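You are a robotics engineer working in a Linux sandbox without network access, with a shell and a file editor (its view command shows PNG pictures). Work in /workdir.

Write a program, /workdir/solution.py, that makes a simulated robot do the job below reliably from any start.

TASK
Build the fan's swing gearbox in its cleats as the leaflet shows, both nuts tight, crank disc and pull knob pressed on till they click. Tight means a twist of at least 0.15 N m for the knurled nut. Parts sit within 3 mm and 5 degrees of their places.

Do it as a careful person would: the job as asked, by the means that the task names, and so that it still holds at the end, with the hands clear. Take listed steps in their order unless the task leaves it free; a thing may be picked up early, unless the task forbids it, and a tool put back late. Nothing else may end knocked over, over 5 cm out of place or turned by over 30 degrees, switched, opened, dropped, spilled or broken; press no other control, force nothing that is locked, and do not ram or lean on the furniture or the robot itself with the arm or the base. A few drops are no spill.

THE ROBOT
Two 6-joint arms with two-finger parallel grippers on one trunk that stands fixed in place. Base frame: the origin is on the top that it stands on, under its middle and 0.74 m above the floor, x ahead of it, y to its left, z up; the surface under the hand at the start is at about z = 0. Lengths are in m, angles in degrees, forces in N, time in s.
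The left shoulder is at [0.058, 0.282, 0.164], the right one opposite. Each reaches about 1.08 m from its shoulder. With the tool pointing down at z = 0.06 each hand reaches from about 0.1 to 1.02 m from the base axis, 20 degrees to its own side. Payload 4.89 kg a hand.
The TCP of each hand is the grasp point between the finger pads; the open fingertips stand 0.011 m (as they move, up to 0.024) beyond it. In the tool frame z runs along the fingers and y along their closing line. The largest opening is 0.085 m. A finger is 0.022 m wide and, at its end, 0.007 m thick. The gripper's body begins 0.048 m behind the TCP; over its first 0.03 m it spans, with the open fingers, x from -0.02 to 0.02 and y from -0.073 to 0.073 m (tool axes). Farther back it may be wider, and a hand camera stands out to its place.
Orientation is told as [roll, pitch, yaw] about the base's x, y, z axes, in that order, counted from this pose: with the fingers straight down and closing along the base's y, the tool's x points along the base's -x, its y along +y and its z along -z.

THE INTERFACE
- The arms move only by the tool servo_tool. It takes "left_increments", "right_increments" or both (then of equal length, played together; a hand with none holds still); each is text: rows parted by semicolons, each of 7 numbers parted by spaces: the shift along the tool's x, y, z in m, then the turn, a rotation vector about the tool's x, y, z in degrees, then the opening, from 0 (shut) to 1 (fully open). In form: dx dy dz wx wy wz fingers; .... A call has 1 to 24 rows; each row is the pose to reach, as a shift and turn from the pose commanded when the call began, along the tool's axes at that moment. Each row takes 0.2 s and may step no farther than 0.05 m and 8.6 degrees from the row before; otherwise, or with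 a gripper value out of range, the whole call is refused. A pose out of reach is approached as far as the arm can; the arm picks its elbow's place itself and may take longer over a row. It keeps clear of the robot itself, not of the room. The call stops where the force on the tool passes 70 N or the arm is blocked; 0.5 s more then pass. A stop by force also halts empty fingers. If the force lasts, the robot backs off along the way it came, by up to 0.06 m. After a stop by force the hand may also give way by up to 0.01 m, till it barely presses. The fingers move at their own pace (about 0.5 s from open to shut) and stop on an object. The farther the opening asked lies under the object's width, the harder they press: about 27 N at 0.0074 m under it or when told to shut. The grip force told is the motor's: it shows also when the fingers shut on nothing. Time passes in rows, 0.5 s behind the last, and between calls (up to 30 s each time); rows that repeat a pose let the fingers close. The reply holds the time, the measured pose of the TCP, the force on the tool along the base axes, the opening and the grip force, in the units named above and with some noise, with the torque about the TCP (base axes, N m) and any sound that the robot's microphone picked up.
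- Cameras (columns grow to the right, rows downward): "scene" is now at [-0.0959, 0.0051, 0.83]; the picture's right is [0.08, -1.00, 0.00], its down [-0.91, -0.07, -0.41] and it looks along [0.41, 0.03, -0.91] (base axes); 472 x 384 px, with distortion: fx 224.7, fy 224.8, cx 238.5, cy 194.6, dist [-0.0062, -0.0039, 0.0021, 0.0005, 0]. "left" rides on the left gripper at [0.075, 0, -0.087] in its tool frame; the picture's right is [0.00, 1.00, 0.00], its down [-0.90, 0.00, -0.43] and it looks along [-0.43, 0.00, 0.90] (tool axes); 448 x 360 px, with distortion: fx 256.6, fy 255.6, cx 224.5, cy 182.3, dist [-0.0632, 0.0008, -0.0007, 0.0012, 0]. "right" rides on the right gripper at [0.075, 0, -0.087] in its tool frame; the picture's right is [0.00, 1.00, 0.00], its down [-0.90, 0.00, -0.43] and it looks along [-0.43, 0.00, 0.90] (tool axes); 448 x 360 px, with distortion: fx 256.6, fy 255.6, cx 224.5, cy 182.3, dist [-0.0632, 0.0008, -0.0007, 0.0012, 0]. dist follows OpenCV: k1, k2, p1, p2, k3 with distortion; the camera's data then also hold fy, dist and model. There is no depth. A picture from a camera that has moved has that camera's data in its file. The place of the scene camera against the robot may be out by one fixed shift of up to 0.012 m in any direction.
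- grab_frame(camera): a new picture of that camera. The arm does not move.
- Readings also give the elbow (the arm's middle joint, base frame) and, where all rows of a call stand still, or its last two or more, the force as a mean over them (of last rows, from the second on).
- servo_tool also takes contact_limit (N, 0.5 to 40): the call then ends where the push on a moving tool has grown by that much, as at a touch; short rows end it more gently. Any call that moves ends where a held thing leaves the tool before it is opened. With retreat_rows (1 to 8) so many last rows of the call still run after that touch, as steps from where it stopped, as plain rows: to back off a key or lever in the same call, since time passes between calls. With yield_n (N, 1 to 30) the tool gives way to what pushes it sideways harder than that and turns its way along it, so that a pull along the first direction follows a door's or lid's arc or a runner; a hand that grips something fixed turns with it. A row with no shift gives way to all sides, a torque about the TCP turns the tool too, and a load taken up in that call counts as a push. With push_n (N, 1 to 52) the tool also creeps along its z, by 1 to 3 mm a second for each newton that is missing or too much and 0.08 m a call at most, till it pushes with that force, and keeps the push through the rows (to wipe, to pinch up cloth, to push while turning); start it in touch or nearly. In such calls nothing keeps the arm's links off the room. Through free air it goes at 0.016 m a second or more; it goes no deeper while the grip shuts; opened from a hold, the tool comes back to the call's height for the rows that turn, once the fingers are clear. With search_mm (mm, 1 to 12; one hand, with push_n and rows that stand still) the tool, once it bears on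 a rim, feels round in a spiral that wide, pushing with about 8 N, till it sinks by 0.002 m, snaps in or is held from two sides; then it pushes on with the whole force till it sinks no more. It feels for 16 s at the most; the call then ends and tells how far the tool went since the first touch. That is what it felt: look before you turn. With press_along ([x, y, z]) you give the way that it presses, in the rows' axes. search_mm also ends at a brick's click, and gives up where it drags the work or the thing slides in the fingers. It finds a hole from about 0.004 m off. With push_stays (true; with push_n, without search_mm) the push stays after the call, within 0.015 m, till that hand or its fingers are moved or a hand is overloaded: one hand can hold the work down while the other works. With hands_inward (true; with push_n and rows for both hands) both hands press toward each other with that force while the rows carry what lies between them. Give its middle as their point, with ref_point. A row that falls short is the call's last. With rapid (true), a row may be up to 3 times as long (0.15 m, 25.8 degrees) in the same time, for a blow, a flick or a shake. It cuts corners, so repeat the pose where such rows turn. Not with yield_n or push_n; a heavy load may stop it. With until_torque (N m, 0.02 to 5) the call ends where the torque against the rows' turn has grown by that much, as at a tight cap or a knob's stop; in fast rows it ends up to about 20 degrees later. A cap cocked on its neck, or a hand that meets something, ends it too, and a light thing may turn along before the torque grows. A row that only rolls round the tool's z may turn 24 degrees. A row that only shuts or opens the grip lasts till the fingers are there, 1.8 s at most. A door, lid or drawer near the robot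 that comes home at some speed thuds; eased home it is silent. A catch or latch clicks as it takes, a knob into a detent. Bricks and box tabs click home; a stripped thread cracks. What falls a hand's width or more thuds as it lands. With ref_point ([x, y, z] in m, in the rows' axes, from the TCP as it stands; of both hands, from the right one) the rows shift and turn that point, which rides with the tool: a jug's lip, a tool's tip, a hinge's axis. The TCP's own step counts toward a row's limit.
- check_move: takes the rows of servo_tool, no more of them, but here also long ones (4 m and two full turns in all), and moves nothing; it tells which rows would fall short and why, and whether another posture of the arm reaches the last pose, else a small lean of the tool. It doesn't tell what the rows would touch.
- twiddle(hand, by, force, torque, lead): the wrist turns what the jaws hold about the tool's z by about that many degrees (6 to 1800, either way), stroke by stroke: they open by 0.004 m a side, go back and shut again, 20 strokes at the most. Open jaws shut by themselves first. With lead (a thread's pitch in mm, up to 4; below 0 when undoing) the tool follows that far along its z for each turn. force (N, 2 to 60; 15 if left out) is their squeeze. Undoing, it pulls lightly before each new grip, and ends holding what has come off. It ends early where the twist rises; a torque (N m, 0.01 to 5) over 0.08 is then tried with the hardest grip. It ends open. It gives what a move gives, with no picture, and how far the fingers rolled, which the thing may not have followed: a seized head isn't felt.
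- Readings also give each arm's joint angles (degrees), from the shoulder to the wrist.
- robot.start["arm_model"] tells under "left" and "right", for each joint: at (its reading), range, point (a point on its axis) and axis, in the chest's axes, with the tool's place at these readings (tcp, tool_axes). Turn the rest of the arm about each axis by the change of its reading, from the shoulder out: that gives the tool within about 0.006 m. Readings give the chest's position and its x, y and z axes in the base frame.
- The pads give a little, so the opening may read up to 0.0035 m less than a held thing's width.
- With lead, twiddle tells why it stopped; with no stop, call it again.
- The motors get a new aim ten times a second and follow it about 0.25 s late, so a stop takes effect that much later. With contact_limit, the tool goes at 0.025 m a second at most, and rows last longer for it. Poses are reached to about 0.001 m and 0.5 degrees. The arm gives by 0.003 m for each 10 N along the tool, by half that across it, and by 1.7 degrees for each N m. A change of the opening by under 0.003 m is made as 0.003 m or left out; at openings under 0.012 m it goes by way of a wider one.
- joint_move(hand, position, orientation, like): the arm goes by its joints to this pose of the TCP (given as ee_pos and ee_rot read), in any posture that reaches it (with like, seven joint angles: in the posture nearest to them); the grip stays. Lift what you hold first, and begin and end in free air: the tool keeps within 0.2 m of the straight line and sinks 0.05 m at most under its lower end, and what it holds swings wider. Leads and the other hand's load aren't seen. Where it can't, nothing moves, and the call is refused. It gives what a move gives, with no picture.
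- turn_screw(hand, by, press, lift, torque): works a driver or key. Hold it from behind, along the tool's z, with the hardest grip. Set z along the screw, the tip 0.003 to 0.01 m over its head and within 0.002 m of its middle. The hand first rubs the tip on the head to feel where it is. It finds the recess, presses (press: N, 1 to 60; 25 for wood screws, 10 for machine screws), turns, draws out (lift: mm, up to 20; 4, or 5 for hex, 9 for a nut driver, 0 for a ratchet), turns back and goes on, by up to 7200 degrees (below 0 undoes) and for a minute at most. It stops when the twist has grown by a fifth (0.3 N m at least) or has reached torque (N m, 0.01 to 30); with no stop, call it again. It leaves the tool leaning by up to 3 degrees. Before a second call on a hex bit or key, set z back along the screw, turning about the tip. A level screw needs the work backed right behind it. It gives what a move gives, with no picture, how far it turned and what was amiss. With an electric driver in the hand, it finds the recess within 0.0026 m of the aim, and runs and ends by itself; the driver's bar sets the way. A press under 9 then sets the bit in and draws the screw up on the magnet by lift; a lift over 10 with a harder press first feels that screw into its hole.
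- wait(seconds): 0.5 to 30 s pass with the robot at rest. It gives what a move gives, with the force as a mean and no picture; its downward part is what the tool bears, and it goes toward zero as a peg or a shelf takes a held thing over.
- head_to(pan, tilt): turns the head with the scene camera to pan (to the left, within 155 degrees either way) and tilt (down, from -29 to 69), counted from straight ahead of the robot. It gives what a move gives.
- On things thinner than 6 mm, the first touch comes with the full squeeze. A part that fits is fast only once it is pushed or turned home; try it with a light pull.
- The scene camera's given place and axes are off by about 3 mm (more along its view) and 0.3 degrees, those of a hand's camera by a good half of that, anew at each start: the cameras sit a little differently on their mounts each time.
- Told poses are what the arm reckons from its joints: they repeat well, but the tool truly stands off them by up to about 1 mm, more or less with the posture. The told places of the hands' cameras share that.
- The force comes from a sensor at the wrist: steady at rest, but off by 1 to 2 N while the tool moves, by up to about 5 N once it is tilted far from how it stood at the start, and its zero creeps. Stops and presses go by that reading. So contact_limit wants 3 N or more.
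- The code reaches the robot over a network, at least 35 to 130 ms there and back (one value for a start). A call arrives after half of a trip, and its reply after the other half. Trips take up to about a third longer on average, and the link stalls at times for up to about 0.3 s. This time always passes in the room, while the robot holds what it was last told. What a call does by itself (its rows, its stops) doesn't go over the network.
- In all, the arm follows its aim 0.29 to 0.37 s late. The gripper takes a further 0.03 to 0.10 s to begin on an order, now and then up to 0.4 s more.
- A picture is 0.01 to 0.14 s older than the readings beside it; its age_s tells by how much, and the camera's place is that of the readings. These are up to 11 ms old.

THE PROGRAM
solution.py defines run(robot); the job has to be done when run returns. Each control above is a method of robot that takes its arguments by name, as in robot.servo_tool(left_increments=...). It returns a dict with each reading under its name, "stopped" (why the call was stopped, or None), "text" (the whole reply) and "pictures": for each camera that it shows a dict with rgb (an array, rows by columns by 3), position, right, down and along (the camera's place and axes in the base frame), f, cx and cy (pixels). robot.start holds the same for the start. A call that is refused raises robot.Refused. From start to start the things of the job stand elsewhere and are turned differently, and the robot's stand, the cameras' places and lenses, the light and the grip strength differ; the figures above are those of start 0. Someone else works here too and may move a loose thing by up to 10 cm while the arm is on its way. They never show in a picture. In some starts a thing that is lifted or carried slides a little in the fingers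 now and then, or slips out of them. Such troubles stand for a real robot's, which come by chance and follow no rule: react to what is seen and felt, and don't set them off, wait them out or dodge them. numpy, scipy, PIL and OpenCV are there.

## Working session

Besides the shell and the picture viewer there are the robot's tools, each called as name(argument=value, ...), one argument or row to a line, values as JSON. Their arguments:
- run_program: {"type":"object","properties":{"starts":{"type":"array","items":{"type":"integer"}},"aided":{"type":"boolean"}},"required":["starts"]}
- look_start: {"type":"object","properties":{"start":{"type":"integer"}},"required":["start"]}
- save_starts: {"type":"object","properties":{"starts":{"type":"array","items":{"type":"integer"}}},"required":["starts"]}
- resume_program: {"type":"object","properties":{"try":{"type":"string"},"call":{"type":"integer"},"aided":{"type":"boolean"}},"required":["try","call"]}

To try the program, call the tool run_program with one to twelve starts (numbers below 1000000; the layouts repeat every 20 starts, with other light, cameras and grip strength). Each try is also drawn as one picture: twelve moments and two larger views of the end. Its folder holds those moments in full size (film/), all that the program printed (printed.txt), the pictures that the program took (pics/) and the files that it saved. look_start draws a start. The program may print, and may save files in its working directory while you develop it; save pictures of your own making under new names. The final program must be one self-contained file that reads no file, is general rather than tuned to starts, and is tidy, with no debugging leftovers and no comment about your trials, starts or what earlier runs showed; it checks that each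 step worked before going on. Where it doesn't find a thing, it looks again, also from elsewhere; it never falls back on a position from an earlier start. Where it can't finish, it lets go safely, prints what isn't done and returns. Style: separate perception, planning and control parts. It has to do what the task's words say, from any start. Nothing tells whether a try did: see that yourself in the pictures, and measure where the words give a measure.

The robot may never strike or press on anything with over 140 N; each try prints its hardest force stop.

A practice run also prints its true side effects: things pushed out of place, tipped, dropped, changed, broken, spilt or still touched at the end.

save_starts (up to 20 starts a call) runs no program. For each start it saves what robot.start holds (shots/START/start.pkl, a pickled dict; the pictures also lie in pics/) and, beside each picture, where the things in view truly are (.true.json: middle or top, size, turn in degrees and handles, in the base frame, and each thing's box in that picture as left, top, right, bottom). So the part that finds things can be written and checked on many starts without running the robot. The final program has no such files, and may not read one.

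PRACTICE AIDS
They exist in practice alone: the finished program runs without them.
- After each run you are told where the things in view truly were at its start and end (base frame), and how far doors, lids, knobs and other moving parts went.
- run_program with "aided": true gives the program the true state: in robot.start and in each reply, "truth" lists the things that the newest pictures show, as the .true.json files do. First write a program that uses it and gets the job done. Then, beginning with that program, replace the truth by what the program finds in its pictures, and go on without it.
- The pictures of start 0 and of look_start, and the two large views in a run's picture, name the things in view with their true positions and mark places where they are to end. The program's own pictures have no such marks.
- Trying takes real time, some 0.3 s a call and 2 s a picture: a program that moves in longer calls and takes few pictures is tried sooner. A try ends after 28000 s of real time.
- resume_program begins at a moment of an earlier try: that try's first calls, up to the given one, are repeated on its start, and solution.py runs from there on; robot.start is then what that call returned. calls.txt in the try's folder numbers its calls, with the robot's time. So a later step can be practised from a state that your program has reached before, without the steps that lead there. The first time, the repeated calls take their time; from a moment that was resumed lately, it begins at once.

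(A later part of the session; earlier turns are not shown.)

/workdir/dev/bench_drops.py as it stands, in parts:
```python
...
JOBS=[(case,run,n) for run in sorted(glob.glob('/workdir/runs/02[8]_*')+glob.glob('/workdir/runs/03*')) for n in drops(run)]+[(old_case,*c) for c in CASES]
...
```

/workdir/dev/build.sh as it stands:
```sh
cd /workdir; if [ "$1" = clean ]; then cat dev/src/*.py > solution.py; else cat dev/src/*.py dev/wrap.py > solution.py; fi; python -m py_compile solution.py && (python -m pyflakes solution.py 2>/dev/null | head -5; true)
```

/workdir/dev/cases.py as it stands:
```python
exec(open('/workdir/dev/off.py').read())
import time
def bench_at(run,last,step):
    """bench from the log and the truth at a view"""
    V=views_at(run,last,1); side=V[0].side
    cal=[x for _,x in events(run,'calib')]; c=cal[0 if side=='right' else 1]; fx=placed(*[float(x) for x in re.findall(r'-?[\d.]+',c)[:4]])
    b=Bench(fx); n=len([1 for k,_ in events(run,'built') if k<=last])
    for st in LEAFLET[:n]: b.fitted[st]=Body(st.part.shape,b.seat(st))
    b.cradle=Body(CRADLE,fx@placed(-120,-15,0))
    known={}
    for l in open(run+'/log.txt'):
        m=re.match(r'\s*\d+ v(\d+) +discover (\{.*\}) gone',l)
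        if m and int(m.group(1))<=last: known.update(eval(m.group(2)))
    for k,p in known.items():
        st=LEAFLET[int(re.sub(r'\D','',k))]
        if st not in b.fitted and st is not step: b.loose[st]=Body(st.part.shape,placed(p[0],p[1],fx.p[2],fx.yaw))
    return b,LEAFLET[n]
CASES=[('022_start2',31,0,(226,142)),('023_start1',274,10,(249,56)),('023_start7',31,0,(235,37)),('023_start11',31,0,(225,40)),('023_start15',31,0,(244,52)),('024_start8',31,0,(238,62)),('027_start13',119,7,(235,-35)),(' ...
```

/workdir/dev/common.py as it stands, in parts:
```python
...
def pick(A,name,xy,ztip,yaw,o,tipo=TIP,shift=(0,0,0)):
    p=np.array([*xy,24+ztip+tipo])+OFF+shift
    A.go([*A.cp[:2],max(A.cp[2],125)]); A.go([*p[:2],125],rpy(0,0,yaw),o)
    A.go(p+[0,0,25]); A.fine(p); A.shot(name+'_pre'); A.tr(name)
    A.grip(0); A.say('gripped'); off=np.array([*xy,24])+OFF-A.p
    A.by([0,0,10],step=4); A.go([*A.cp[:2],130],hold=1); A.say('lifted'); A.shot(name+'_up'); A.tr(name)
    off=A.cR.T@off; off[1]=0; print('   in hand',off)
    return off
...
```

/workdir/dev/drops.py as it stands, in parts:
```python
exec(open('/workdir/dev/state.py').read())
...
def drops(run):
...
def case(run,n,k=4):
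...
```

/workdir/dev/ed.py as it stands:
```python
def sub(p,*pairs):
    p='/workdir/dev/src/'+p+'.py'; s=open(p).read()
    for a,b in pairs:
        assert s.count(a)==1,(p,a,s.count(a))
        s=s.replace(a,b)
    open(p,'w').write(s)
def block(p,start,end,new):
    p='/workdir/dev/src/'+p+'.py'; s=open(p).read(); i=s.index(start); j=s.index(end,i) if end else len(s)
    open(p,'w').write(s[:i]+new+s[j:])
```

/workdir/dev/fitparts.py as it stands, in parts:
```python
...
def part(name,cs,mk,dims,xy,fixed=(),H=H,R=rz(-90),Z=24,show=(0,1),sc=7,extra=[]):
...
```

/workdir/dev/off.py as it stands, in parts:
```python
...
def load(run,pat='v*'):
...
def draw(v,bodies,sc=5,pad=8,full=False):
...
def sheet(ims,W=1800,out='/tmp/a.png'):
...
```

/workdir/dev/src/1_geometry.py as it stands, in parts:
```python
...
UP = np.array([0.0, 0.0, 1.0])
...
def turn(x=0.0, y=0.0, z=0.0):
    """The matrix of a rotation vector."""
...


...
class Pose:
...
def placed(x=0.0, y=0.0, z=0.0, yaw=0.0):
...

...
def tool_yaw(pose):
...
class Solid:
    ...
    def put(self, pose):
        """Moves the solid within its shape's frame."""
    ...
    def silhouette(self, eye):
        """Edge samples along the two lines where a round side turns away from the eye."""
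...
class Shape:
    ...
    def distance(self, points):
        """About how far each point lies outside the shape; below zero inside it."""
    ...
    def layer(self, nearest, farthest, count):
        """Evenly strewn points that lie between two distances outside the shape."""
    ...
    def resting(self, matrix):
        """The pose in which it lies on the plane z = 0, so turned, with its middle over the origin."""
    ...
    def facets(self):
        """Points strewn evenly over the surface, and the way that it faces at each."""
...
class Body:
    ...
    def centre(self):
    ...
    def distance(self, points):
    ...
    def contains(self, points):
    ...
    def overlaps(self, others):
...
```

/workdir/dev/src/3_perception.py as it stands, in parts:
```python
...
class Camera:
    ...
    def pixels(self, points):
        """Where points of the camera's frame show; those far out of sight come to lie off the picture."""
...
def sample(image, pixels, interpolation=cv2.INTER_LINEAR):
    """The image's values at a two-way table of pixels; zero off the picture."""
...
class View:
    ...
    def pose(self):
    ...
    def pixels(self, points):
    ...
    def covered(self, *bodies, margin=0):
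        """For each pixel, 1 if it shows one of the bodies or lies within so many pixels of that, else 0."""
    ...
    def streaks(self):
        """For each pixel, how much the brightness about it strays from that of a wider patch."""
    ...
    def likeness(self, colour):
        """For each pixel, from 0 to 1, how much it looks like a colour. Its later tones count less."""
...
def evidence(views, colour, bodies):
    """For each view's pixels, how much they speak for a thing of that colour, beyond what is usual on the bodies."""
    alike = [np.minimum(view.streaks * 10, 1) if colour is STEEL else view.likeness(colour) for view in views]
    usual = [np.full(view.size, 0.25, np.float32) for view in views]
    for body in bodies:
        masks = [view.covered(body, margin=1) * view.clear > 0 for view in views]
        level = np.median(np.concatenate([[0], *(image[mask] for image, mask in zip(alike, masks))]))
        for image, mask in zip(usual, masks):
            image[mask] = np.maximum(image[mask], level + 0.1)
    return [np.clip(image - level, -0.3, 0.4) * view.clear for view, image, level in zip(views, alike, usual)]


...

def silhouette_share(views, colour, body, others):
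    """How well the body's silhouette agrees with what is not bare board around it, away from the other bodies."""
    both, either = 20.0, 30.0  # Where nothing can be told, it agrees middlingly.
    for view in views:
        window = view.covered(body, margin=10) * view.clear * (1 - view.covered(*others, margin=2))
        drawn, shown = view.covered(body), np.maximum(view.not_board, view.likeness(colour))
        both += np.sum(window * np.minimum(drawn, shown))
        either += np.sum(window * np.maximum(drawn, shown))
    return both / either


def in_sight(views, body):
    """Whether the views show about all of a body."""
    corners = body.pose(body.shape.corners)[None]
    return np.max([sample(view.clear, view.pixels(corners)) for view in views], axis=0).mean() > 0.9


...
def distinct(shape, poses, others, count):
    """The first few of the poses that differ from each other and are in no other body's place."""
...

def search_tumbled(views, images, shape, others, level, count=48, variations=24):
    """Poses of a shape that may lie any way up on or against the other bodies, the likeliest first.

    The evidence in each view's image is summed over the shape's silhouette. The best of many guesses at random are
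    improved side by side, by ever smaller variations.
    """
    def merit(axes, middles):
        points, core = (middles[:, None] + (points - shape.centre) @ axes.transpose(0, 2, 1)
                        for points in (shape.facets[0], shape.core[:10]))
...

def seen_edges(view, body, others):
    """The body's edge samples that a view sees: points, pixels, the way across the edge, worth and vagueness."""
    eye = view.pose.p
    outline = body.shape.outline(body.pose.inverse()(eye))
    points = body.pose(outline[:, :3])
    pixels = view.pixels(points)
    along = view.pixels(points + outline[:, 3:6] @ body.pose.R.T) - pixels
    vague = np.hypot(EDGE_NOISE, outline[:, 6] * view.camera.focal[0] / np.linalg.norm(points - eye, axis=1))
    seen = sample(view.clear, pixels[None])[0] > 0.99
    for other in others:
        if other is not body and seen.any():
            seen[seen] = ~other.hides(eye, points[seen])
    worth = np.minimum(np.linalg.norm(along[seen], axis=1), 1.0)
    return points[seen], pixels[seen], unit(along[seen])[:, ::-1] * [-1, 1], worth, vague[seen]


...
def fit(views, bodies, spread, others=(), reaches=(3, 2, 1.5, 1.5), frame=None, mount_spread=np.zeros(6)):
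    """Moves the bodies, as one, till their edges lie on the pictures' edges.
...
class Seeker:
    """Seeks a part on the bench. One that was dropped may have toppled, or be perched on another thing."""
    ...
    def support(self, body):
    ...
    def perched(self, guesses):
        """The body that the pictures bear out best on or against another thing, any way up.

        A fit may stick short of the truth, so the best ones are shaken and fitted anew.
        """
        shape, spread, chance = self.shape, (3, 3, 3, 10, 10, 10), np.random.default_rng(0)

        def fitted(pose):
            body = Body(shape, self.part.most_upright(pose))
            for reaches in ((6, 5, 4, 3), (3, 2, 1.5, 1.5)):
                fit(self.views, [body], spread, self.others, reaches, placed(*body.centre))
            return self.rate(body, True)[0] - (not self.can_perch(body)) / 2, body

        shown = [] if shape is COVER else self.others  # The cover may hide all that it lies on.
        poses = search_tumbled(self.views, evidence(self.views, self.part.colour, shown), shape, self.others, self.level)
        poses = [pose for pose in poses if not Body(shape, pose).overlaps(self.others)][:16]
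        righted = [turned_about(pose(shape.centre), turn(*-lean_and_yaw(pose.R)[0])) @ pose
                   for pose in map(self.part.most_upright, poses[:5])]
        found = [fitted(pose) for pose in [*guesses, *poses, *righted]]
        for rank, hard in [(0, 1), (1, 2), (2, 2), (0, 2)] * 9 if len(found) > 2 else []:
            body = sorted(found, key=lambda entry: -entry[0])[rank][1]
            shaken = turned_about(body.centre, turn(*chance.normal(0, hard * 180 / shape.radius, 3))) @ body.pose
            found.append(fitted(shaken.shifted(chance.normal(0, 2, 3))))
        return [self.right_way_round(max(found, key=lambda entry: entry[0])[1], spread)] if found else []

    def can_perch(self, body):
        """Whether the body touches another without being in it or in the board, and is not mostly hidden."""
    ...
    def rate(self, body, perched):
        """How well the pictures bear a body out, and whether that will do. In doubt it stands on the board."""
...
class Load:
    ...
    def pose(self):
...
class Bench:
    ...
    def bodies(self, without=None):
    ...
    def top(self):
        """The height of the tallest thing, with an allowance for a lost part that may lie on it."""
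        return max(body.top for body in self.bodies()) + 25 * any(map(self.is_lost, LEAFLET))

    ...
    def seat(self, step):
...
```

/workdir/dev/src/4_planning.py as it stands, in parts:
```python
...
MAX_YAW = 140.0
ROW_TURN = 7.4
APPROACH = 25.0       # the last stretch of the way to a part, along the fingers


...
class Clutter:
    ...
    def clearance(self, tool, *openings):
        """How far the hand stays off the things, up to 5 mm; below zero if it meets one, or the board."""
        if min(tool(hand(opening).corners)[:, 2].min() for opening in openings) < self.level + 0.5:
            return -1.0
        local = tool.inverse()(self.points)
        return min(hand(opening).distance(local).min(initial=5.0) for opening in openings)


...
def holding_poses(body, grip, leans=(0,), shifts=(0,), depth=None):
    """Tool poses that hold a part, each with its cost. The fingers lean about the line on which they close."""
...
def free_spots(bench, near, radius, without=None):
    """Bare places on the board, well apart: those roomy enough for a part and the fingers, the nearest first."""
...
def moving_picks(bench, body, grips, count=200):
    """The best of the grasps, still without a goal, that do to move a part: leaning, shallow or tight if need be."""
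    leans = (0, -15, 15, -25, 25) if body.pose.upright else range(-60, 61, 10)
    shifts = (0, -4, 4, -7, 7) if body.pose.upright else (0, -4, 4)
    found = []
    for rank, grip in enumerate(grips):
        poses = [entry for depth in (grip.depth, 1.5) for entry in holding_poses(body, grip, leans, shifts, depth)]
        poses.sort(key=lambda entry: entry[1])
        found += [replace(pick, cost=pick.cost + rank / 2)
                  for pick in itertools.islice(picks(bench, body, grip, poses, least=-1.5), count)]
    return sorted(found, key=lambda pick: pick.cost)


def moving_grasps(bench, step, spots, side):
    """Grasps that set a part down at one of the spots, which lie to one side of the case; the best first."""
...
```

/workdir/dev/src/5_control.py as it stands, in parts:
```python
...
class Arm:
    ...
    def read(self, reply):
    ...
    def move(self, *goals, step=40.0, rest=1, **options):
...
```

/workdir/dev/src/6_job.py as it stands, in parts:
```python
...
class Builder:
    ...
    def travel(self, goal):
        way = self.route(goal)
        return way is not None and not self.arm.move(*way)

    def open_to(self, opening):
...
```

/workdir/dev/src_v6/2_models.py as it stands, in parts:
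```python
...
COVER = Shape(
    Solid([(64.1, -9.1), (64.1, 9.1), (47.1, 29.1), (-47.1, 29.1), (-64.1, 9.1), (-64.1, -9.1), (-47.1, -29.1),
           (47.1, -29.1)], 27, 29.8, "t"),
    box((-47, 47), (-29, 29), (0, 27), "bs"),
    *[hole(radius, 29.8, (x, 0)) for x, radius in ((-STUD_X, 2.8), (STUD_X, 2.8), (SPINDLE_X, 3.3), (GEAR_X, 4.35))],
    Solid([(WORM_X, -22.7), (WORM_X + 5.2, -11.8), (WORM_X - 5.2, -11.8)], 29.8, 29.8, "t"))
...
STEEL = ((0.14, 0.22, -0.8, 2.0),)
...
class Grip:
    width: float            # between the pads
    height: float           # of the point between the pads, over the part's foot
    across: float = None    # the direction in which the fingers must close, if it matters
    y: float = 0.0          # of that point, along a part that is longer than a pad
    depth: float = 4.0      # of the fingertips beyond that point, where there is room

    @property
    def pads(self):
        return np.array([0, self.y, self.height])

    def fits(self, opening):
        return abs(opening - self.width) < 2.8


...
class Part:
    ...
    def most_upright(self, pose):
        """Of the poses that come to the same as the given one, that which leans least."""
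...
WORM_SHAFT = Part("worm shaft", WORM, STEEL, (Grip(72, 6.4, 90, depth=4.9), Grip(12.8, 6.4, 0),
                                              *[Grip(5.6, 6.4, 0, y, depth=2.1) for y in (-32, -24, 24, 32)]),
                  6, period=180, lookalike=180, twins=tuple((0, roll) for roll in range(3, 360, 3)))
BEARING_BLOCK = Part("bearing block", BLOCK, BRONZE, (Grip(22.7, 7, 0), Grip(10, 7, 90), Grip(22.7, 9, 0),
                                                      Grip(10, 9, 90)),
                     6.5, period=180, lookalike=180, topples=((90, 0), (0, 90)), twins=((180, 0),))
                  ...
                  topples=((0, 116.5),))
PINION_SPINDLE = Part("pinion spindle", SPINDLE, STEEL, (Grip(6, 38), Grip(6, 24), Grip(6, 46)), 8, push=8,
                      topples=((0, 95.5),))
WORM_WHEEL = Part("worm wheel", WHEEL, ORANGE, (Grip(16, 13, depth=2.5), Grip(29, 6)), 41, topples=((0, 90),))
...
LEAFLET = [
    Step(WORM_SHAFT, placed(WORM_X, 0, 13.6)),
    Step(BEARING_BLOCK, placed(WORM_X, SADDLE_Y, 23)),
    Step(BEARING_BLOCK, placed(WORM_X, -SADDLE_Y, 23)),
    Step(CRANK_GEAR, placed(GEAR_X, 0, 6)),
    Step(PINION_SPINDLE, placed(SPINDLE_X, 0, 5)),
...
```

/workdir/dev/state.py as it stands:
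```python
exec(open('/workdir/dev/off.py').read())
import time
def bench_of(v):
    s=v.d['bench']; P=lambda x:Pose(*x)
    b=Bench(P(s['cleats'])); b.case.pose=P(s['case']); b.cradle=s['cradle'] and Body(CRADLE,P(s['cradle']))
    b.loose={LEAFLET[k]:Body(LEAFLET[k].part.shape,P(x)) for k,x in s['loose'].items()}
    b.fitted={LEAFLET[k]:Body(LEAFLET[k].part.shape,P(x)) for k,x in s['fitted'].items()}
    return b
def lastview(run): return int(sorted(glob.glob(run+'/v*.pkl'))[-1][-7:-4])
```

```bash
cd /workdir; cat > /tmp/t1.py <<'E'
__name__='x'
exec(open('/workdir/dev/bench_drops.py').read())
ims=[]
for i in (7,10,12,21):
    f,*a=JOBS[i]; V,b,st,t=f(*a); c=np.array(t['centre'])*1000; S=Seeker(V,st.part,b,True); sh=st.part.shape
    E=evidence(V,st.part.colour,S.others)
    poses=search_tumbled(V,E,sh,S.others,S.level)
    print(i,t,[(p(sh.centre).round().tolist(),round(st.part.most_upright(p).tilt)) for p in poses[:8]])
    best=[]
    rng=np.random.default_rng(0)
    for k in range(40):
        R=turn(z=rng.uniform(0,360))@turn(x=t['tilt'])@turn(z=rng.uniform(0,360)) if st.part is not WORM_SHAFT else turn(z=rng.uniform(0,360))@turn(x=rng.uniform(-10,10))
        body=Body(sh,Pose(R,c-R@sh.centre))
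        for reaches in ((6, 5, 4, 3), (3, 2, 1.5, 1.5)): fit(V,[body],(3,3,3,10,10,10),S.others,reaches,placed(*body.centre))
        best.append((S.rate(body,True),S.support(body),S.can_perch(body),body))
    best.sort(key=lambda e:-e[1]); r=best[0]; print('   true',r[:3],r[3].centre,r[3].pose.tilt,r[3].overlaps(S.others),in_sight(V,r[3]))
    for v,e in zip(V,E):
        u=v.pixels(c); x,y=int(np.clip(u[0],70,378)),int(np.clip(u[1],60,300))
        ims.append(cv2.resize(np.dstack([np.clip((e+.3)/.7*255,0,255)]*3).astype(np.uint8)[y-60:y+60,x-70:x+70].copy(),None,fx=1.5,fy=1.5)[::-1,::-1])
        ims.append(cv2.resize(draw(v,[r[3]],3),(230,180)))
sheet(ims)
E
python /tmp/t1.py
```

```text
7 {'name': 'pull knob', 'centre': [0.239, -0.051, 0.096], 'size': [0.019, 0.019, 0.031], 'yaw': -90.0, 'tilt': 0, 'foot_top_z': [0.08, 0.111]} [([242.0, -58.0, 100.0], 50), ([242.0, -58.0, 100.0], 52), ([246.0, -54.0, 99.0], 48), ([242.0, -59.0, 100.0], 55), ([244.0, -58.0, 98.0], 53), ([244.0, -59.0, 99.0], 55), ([246.0, -54.0, 99.0], 51), ([243.0, -59.0, 99.0], 52)]
   true ((np.float64(2.1852464588595484), np.True_), np.float64(0.5563473256541345), np.True_) [238.57 -50.79  95.59] 0.8669539471038108 False True
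10 {'name': 'worm shaft', 'centre': [0.234, 0.015, 0.036], 'size': [0.013, 0.072, 0.013], 'yaw': 61.0, 'tilt': 145, 'foot_top_z': [0.022, 0.05]} [([235.0, 13.0, 39.0], 4), ([230.0, 16.0, 40.0], 7), ([230.0, 16.0, 41.0], 2), ([230.0, 16.0, 42.0], 1), ([230.0, 16.0, 42.0], 2), ([230.0, 15.0, 41.0], 3), ([230.0, 16.0, 43.0], 0), ([226.0, 19.0, 38.0], 7)]
   true ((np.float64(1.206037537488083), np.True_), np.float64(0.5716743272868194), np.True_) [234.23  15.44  37.92] 8.236619648603416 False True
12 {'name': 'bearing block', 'centre': [0.221, 0.069, 0.041], 'size': [0.023, 0.01, 0.011], 'yaw': -89.0, 'tilt': 55, 'foot_top_z': [0.028, 0.053]} [([222.0, 69.0, 42.0], 83), ([222.0, 70.0, 44.0], 84), ([222.0, 70.0, 43.0], 42), ([222.0, 70.0, 43.0], 45), ([222.0, 70.0, 44.0], 45), ([223.0, 69.0, 40.0], 88), ([222.0, 69.0, 41.0], 87), ([222.0, 68.0, 42.0], 51)]
   true ((np.float64(1.9183058911786617), np.True_), np.float64(0.6908567363248409), np.True_) [221.4   67.41  41.89] 56.49510243915415 False True
21 {'name': 'worm shaft', 'centre': [0.226, 0.142, 0.043], 'size': [0.013, 0.072, 0.013], 'yaw': 105.0, 'tilt': 131, 'foot_top_z': [0.033, 0.052]} [([220.0, 40.0, 53.0], 34), ([220.0, 39.0, 53.0], 34), ([222.0, 47.0, 53.0], 32), ([223.0, 49.0, 56.0], 18), ([219.0, 46.0, 53.0], 49), ([257.0, 50.0, 51.0], 30), ([255.0, 51.0, 54.0], 29), ([255.0, 57.0, 49.0], 24)]
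   true ((np.float64(2.025375209730574), np.True_), np.float64(0.6606677636322467), np.True_) [227.42 141.39  43.03] 0.47380796322976165 False True
```

View /tmp/a.png

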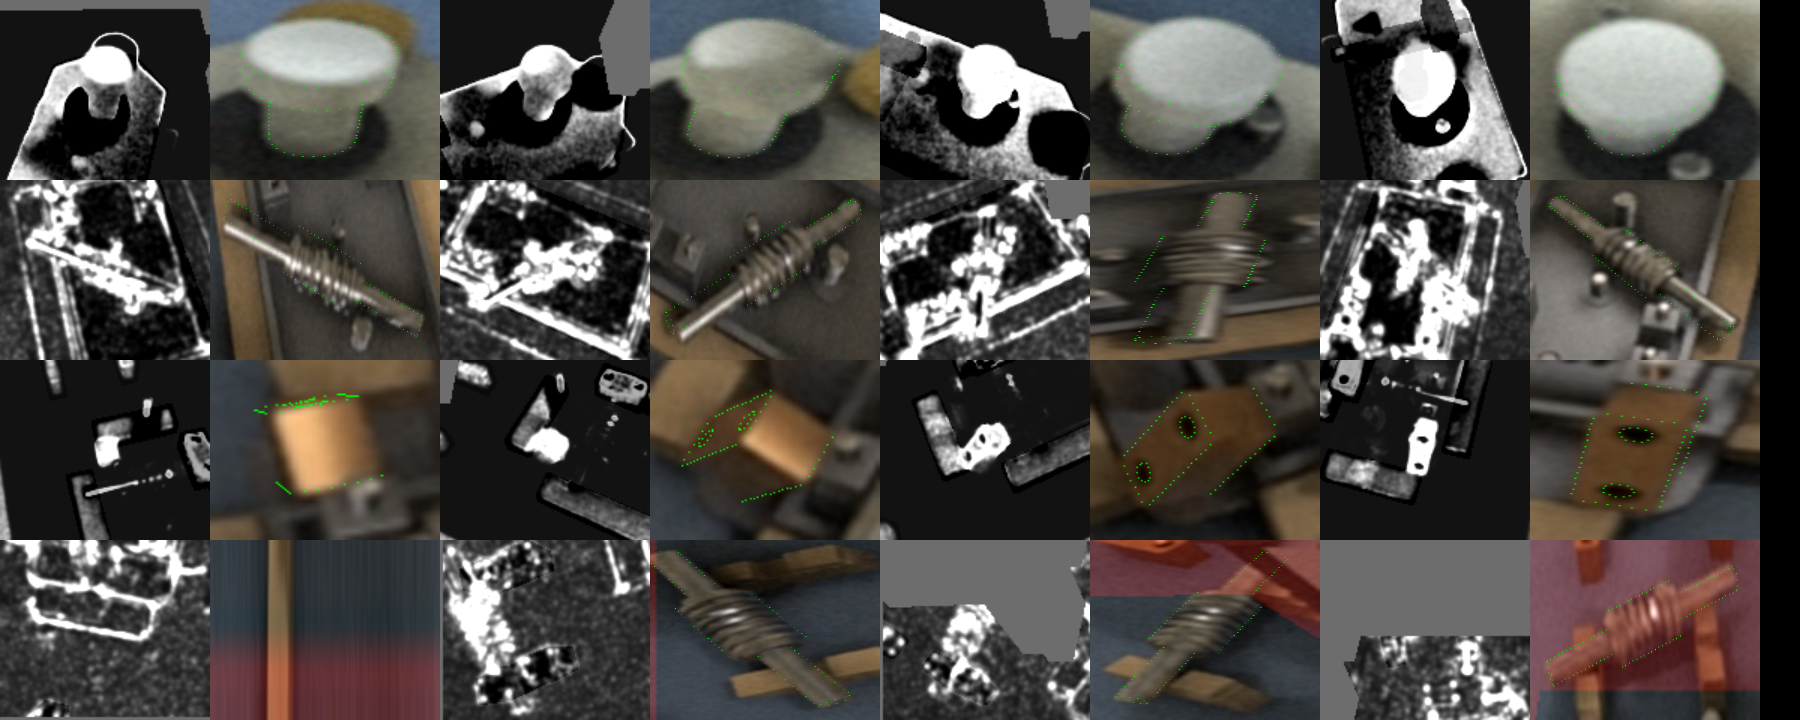

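```bash
cd /workdir; python - <<'E'
exec(open('dev/ed.py').read())
block('3_perception','def silhouette_share(','def in_sight(','''def silhouette_share(views, colour, body, others):
    """How well the body's silhouette agrees with what is not bare board around it.

    Before the other bodies nothing can be told; there it agrees middlingly.
    """
    both, either = 2.0, 3.0
    for view in views:
        free, drawn = view.clear * (1 - view.covered(*others, margin=2)), view.covered(body)
        window, shown = free * view.covered(body, margin=10), np.maximum(view.not_board, view.likeness(colour))
        untold = np.sum(drawn * (1 - free)) / 2
        both += np.sum(window * np.minimum(drawn, shown)) + untold * 2 / 3
        either += np.sum(window * np.maximum(drawn, shown)) + untold
    return both / either


''')
block('3_perception','def search_tumbled(','def seen_edges(','''def search_perched(views, images, shape, others, level, sway, count=48, variations=24):
    """Poses of a shape on or against the other bodies, the likeliest first. `sway` tells about which axes it turns.

    The evidence in each view's image is summed over the shape's silhouette. The best of many guesses at random are
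    improved side by side, by ever smaller variations.
    """
    def merit(axes, middles):
        points, core = (middles[:, None] + (points - shape.centre) @ axes.transpose(0, 2, 1)
                        for points in (shape.facets[0], shape.core[:10]))
        normals, total = shape.facets[1] @ axes.transpose(0, 2, 1), 0.0
        inside = np.any([body.contains(core) for body in others] + [core[..., 2] < level], axis=0).mean(axis=1)
        for view, image in zip(views, images):
            rays = view.pose.p - points
            areas = np.maximum(np.sum(normals * rays, axis=2), 0) / np.sum(rays * rays, axis=2) ** 1.5
            values = sample(image + 0.1 * view.clear, view.pixels(points)) - 0.1 - inside[:, None] / 2
            total += np.sum(values * areas, axis=1)
        return total

    chance = np.random.default_rng(0)
    places = np.vstack([body.pose(body.shape.layer(1, shape.radius, int(body.shape.radius ** 2))) for body in others])
    places = places[places[:, 2] > level + 3]
    near = places[:, None] + (shape.core[:8] - shape.centre) / 4
    weights = [sample(image + 0.3 * view.clear, view.pixels(near)) for view, image in zip(views, images)]
    weights = np.exp(20 * np.mean(weights, axis=(0, 2)))
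    axes = Rotation.from_rotvec(Rotation.random(4000, chance).as_rotvec() * sway).as_matrix()
    middles = chance.choice(places, 4000, p=weights / weights.sum())
    best = np.argsort(-merit(axes, middles))[:count]
    for scale in np.geomspace(1, 0.1, 16):
        changes = chance.normal(0, scale, (count * variations, 6))
        changes[::variations] = 0
        axes = Rotation.from_rotvec(changes[:, :3] * 0.4 * sway).as_matrix() @ np.repeat(axes[best], variations, axis=0)
        middles = np.repeat(middles[best], variations, axis=0) + changes[:, 3:] * (2 + shape.radius / 10)
        merits = merit(axes, middles)
        best = merits.reshape(count, variations).argmax(axis=1) + variations * np.arange(count)
    poses = [Pose(axes[k], middles[k] - axes[k] @ shape.centre) for k in best[np.argsort(-merits[best])]]
    return [pose for pose in poses if not Body(shape, pose).overlaps(others)]


''')
block('3_perception','        shown = [] if shape is COVER','        for rank, hard in','''        images = evidence(self.views, self.part.colour, [] if shape is COVER else self.others)  # It may hide them.
        tumbled, standing = (search_perched(self.views, images, shape, self.others, self.level, sway)
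                             for sway in (np.ones(3), UP))
        poses = dict.fromkeys([*guesses, *tumbled[:12], *distinct(shape, tumbled, [], 5), *standing[:4]])
        found = [fitted(pose) for pose in poses]
''')
E
OMP_NUM_THREADS=1 OPENBLAS_NUM_THREADS=1 python dev/bench_drops.py | cut -c1-150
```

```text
 0 ok   028_start10  112 cover            true [262. -67.  61.]  25 | [262. -67.  62.]  24 e0.77 m2.08 merit 2.53 1 / 2.48 1 27s
 1 ok   028_start10  143 knurled nut      true [ 247. -108.   40.]   0 | [ 247. -108.   40.]   2 e0.85 m1.96 merit 2.32 1 / 2.29 1 20s
 2 ok   028_start10  177 knurled nut      true [265. -16.  73.]   0 | [265. -16.  73.]   2 e0.80 m1.96 merit 2.32 0 / 2.34 1 25s
 3 ok   028_start11  116 knurled nut      true [ 246. -124.   31.] 180 | [ 247. -124.   31.] 180 e0.83 m2.18 merit 2.60 1 / 2.52 1 20s
 4 ok   028_start12  133 knurled nut      true [269. -23.  73.]   0 | [269. -24.  72.]   1 e0.82 m2.07 merit 2.48 1 / 2.45 1 25s
 5 ok   028_start12  162 crank disc       true [ 196. -100.   32.] 161 | [ 195. -100.   31.] 161 e0.70 m1.99 merit 2.47 1 / 2.35 1 26s
 6 ok   028_start14  149 crank disc       true [234. -90.  90.]   0 | [234. -90.  90.]   2 e0.69 m1.77 merit 2.25 1 / 2.18 1 25s
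 7 ok   028_start14  175 pull knob        true [239. -51.  96.]   0 | [239. -51.  96.]   0 e0.56 m1.58 merit 1.94 1 / 1.95 1 21s
 8 ok   028_start15   76 pinion spindle   true [307. 115.  29.]  94 | [307. 116.  30.]  95 e0.65 m1.65 merit 2.17 1 / 2.02 1 16s
 9 MISS 028_start15  178 pull knob        true [147.  32.   8.]  81 | [257. -67.  74.]  40 e0.29 m1.29 merit 1.51 0 / 1.57 0 21s
10 ok   028_start2    35 worm shaft       true [234.  15.  36.]  35 | [234.  14.  37.]   7 e0.65 m1.63 merit 1.87 0 / 1.84 1 11s
11 ok   028_start2    66 bearing block    true [288.  82.  30.]   0 | [288.  81.  30.]   0 e0.78 m2.08 merit 2.60 1 / 2.45 1 19s
12 ok   028_start2    97 bearing block    true [221.  69.  41.]  55 | [221.  67.  42.]  56 e0.70 m1.69 merit 2.04 0 / 2.07 1 18s
13 ok   028_start3    45 bearing block    true [212.  76.  38.]  23 | [212.  76.  38.]  23 e0.79 m1.85 merit 2.26 1 / 2.23 1 18s
14 ok   028_start5    55 bearing block    true [170.  75.  37.]  20 | [170.  75.  38.]  19 e0.81 m1.82 merit 2.20 1 / 2.20 1 18s
15 ok   028_start5    89 large crank gear true [178.  -9.  41.] 115 | [178.  -9.  41.] 115 e0.84 m1.84 merit 2.12 0 / 2.25 1 16s
16 ok   028_start6    65 large crank gear true [247. -61.  51.]  86 | [247. -61.  52.]  86 e0.73 m1.74 merit 2.08 0 / 2.14 1 18s
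17 ok   028_start6   122 pinion spindle   true [260.  53.  29.]  94 | [261.  53.  30.]  95 e0.67 m1.57 merit 2.07 1 / 1.90 1 14s
18 ok   028_start7    75 pinion spindle   true [232.   6.  58.]  42 | [232.   6.  58.]  42 e0.69 m1.67 merit 1.95 0 / 1.98 1 15s
19 ok   028_start8    85 worm wheel       true [242. -14.  57.]  86 | [242. -14.  57.]  86 e0.78 m1.78 merit 1.95 0 / 2.09 1 11s
20 ok   028_start9    95 clutch ring      true [239.  -6.  54.]  11 | [239.  -6.  54.]  12 e0.74 m1.74 merit 1.95 0 / 2.10 1 11s
21 MISS 022_start2    31 worm shaft       true [226. 142.  43.]  49 | [220.  36.  47.]  22 e0.37 m1.35 merit 1.64 0 / 1.66 0 11s
22 ok   023_start1   274 crank disc       true [249.  56.  79.]  49 | [249.  56.  78.]  46 e0.54 m1.54 merit 1.77 0 / 1.89 1 24s
23 ok   023_start7    31 worm shaft       true [235.  37.  39.]  37 | [235.  37.  40.]   1 e0.75 m1.68 merit 2.08 1 / 2.00 1 11s
24 ok   023_start11   31 worm shaft       true [225.  40.  39.]  61 | [225.  41.  40.]   1 e0.62 m1.62 merit 2.04 1 / 1.94 1 11s
25 ok   023_start15   31 worm shaft       true [244.  52.  30.]  64 | [244.  52.  31.]   1 e0.70 m1.69 merit 2.10 1 / 1.98 1 11s
26 ok   024_start8    31 worm shaft       true [238.  62.  32.]  67 | [238.  62.  33.]   8 e0.75 m1.66 merit 2.06 1 / 1.93 1 11s
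27 ok   027_start13  119 cover            true [235. -35.  62.]  27 | [235. -35.  63.]  26 e0.71 m1.83 merit 2.32 1 / 2.20 1 26s
28 ok   027_start4    49 bearing block    true [279.  35.  30.]   0 | [279.  35.  30.]   0 e0.82 m2.14 merit 2.64 1 / 2.50 1 19s
```

```bash
cd /workdir; python - <<'E'
exec(open('dev/ed.py').read())
sub('3_perception',('''    alike = [np.minimum(view.streaks * 10, 1) if colour is STEEL else view.likeness(colour) for view in views]
''','''    alike = [view.likeness(colour) for view in views]
    if colour is STEEL:  # The case has its colour, but no streaks.
        alike = [(image + np.minimum(view.streaks * 10, 1)) / 2 for view, image in zip(views, alike)]
'''),
('''        return max(body.top for body in self.bodies()) + 25 * any(map(self.is_lost, LEAFLET))''',
'''        return max(body.top for body in self.bodies()) + 25 * any(step not in self.fitted for step in self.dropped)'''),
('with an allowance for a lost part that may lie on it','with an allowance for a dropped part that may lie on it'))
sub('6_job',('''        return way is not None and not self.arm.move(*way)
''','''        return way is not None and not self.arm.move(*way, step=20 if self.held else 40)
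'''))
E
OMP_NUM_THREADS=1 OPENBLAS_NUM_THREADS=1 python dev/bench_drops.py 8 10 17 18 21 23 24 25 26| cut -c1-150
```

```text
 8 ok   028_start15   76 pinion spindle   true [307. 115.  29.]  94 | [307. 116.  30.]  95 e0.65 m1.65 merit 2.17 1 / 2.02 1 16s
10 ok   028_start2    35 worm shaft       true [234.  15.  36.]  35 | [234.  14.  37.]   7 e0.65 m1.63 merit 1.87 0 / 1.84 1 11s
17 ok   028_start6   122 pinion spindle   true [260.  53.  29.]  94 | [261.  53.  30.]  95 e0.67 m1.57 merit 2.07 1 / 1.90 1 15s
18 MISS 028_start7    75 pinion spindle   true [232.   6.  58.]  42 | [241.   9.  46.] 148 e0.69 m1.69 merit 1.90 0 / 1.96 1 14s
21 MISS 022_start2    31 worm shaft       true [226. 142.  43.]  49 | [221.  47.  56.]  22 e0.37 m1.31 merit 1.65 0 / 1.64 0 11s
23 ok   023_start7    31 worm shaft       true [235.  37.  39.]  37 | [235.  37.  40.]   0 e0.75 m1.68 merit 2.09 1 / 2.00 1 11s
24 ok   023_start11   31 worm shaft       true [225.  40.  39.]  61 | [225.  41.  40.]   1 e0.62 m1.62 merit 2.05 1 / 1.95 1 11s
25 ok   023_start15   31 worm shaft       true [244.  52.  30.]  64 | [244.  52.  31.]   0 e0.70 m1.69 merit 2.11 1 / 1.99 1 11s
26 ok   024_start8    31 worm shaft       true [238.  62.  32.]  67 | [238.  62.  33.]   8 e0.75 m1.66 merit 2.06 1 / 1.93 1 10s
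```

```bash
cd /workdir; python - <<'E'
exec(open('dev/ed.py').read())
sub('3_perception',('''    alike = [view.likeness(colour) for view in views]
    if colour is STEEL:  # The case has its colour, but no streaks.
        alike = [(image + np.minimum(view.streaks * 10, 1)) / 2 for view, image in zip(views, alike)]
''','''    alike = [np.minimum(view.streaks * 10, 1) if colour is STEEL else view.likeness(colour) for view in views]
'''),
('''    """For each view's pixels, how much they speak for a thing of that colour, beyond what is usual on the bodies."""
''','''    """For each view's pixels, how much they speak for a thing of that colour, beyond what is usual on the bodies.

    Steel has the case's colour, so it is told by its streaks alone.
    """
'''))
E
cat > /tmp/t2.py <<'E'
exec(open('/workdir/dev/state.py').read())
for k in (2,3,6,11,12,14):
    run='runs/028_start%d'%k; n=lastview(run); v=load(run,'v%03d'%n)[0]; b=bench_of(v)
    st=[s for s in LEAFLET if s not in b.fitted][0]
    body=b.loose[st]; side=1 if body.centre[1]>b.case.pose.p[1] else -1
    spots = free_spots(b, b.case.pose.p + [90, side * 70, 0], body.shape.radius, without=body)[:3]
    t=time.time(); G=list(itertools.islice(moving_grasps(b,st,spots,side),400))
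    print(k,st.part.name,len(G),'%.0fs'%(time.time()-t),[(round(g.cost),round(tool_yaw(g.pick)),round(180-g.pick.tilt),round(180-g.put.tilt),round(g.goal.tilt)) for g in G[:1]+G[50:51]+G[-1:]])
E
python /tmp/t2.py
```

```text
2 bearing block 0 3s []
3 bearing block 60 5s [(26, 89, 30, 30, 23), (29, 89, 50, 50, 23), (32, 89, 60, 60, 23)]
6 pinion spindle 0 2s []
11 knurled nut 87 4s [(5, 86, 5, 5, 174), (24, -109, 11, 11, 174), (24, -109, 11, 11, 174)]
12 crank disc 97 3s [(6, 13, 13, 13, 162), (25, 106, 13, 13, 162), (26, -74, 13, 13, 162)]
14 pull knob 400 6s [(0, 3, 0, 0, 82), (3, 3, 10, 10, 82), (4, 3, 10, 10, 82)]
```

```bash
cd /workdir; python - <<'E'
exec(open('dev/ed.py').read())
sub('4_planning',('            return -1.0\n','            return -np.inf\n'),
('''    shifts = (0, -4, 4, -7, 7) if body.pose.upright else (0, -4, 4)
''',''),
('''holding_poses(body, grip, leans, shifts, depth)]''','''holding_poses(body, grip, leans, SHIFTS, depth)]'''),
('''ROW_TURN = 7.4
''','''ROW_TURN = 7.4
SHIFTS = (0, -4, 4, -7, 7)  # of the fingers along their width, where there is no room to take a part in the middle
'''))
sub('2_models',('''    y: float = 0.0          # of that point, along a part that is longer than a pad
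''','''    at: tuple = (0, 0)      # x and y of that point, on a part that is longer than a pad
'''),('np.array([0, self.y, self.height])','np.array([*self.at, self.height])'),
('Grip(5.6, 6.4, 0, y, depth=2.1)','Grip(5.6, 6.4, 0, (0, y), 2.1)'),
('''(Grip(22.7, 7, 0), Grip(10, 7, 90), Grip(22.7, 9, 0),
                                                      Grip(10, 9, 90)),''','''(Grip(22.7, 7, 0), Grip(10, 7, 90), Grip(22.7, 9, 0),
                                                      *[Grip(10, 8.5, 90, (x, 0)) for x in (0, -9, 9)]),'''),
('(Grip(6, 38), Grip(6, 24), Grip(6, 46)), 8, push=8,\n                      topples','(Grip(6, 38), Grip(6, 24), Grip(6, 47), Grip(13, 4)), 8,\n                      push=8, topples'))
E
python /tmp/t2.py
cat > /tmp/t3.py <<'E'
exec(open('/workdir/dev/state.py').read())
import multiprocessing as mp
v=load('runs/028_start9','v020')[0]
def one(a):
    i,seed=a; rng=np.random.default_rng(seed); b=bench_of(v); st=LEAFLET[i]; sh=st.part.shape
    for s in LEAFLET[:i]: b.loose.pop(s,None); b.fitted[s]=Body(s.part.shape,b.seat(s))
    b.loose.pop(st,None); side=1 if i<7 else -1
    while True:
        sides=[(0,0),*st.part.topples]; R=turn(z=rng.uniform(0,360))@turn(*sides[rng.integers(len(sides))])
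        p=b.cleats.pose([-side*rng.uniform(0,150),rng.uniform(-60,70),0]); body=Body(sh,placed(*p)@sh.resting(R))
        d=min(min(o.distance(body.pose(sh.skin)).min(),body.distance(o.pose(o.shape.skin)).min()) for o in b.bodies())
        if 0.2<d<12: break
    b.loose[st]=body
    return i,bool(moving_picks(b,body,st.part.grips,1)),round(body.pose.tilt),round(d)
if __name__=='__main__':
    with mp.Pool(2) as P: R=P.map(one,[(i,s) for i in (0,1,3,4,5,6,8,10,11) for s in range(20)],1)
    for i in sorted({r[0] for r in R}): print(LEAFLET[i].part.name,sum(r[1] for r in R if r[0]==i),[r[2:] for r in R if r[0]==i and not r[1]])
E
OMP_NUM_THREADS=1 OPENBLAS_NUM_THREADS=1 timeout 550 python /tmp/t3.py
```

```text
2 bearing block 203 10s [(20, -89, 10, 45, 0), (30, 91, 20, 35, 0), (32, 91, 60, 60, 55)]
3 bearing block 400 14s [(7, 89, 10, 33, 0), (7, -91, 10, 33, 0), (9, 89, 30, 30, 23)]
6 pinion spindle 400 7s [(9, -44, 15, 15, 95), (13, 136, 15, 15, 95), (26, 138, 10, 10, 95)]
11 knurled nut 186 6s [(5, 86, 5, 5, 174), (15, -109, 11, 11, 174), (30, -110, 11, 11, 174)]
12 crank disc 181 4s [(6, 13, 13, 13, 162), (12, -1, 13, 13, 162), (27, -74, 13, 13, 162)]
14 pull knob 400 8s [(0, 3, 0, 0, 82), (1, 3, 10, 10, 82), (4, 0, 15, 15, 82)]
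worm shaft 20 []
bearing block 20 []
large crank gear 20 []
pinion spindle 20 []
worm wheel 20 []
clutch ring 20 []
knurled nut 20 []
crank disc 20 []
pull knob 20 []
```

```bash
cd /workdir; awk 'length>120{print FILENAME": "FNR}' dev/src/*.py; sh dev/build.sh; cat dev/inject_case.py >> solution.py; python -c "import solution"
```

```text
(no output)
```

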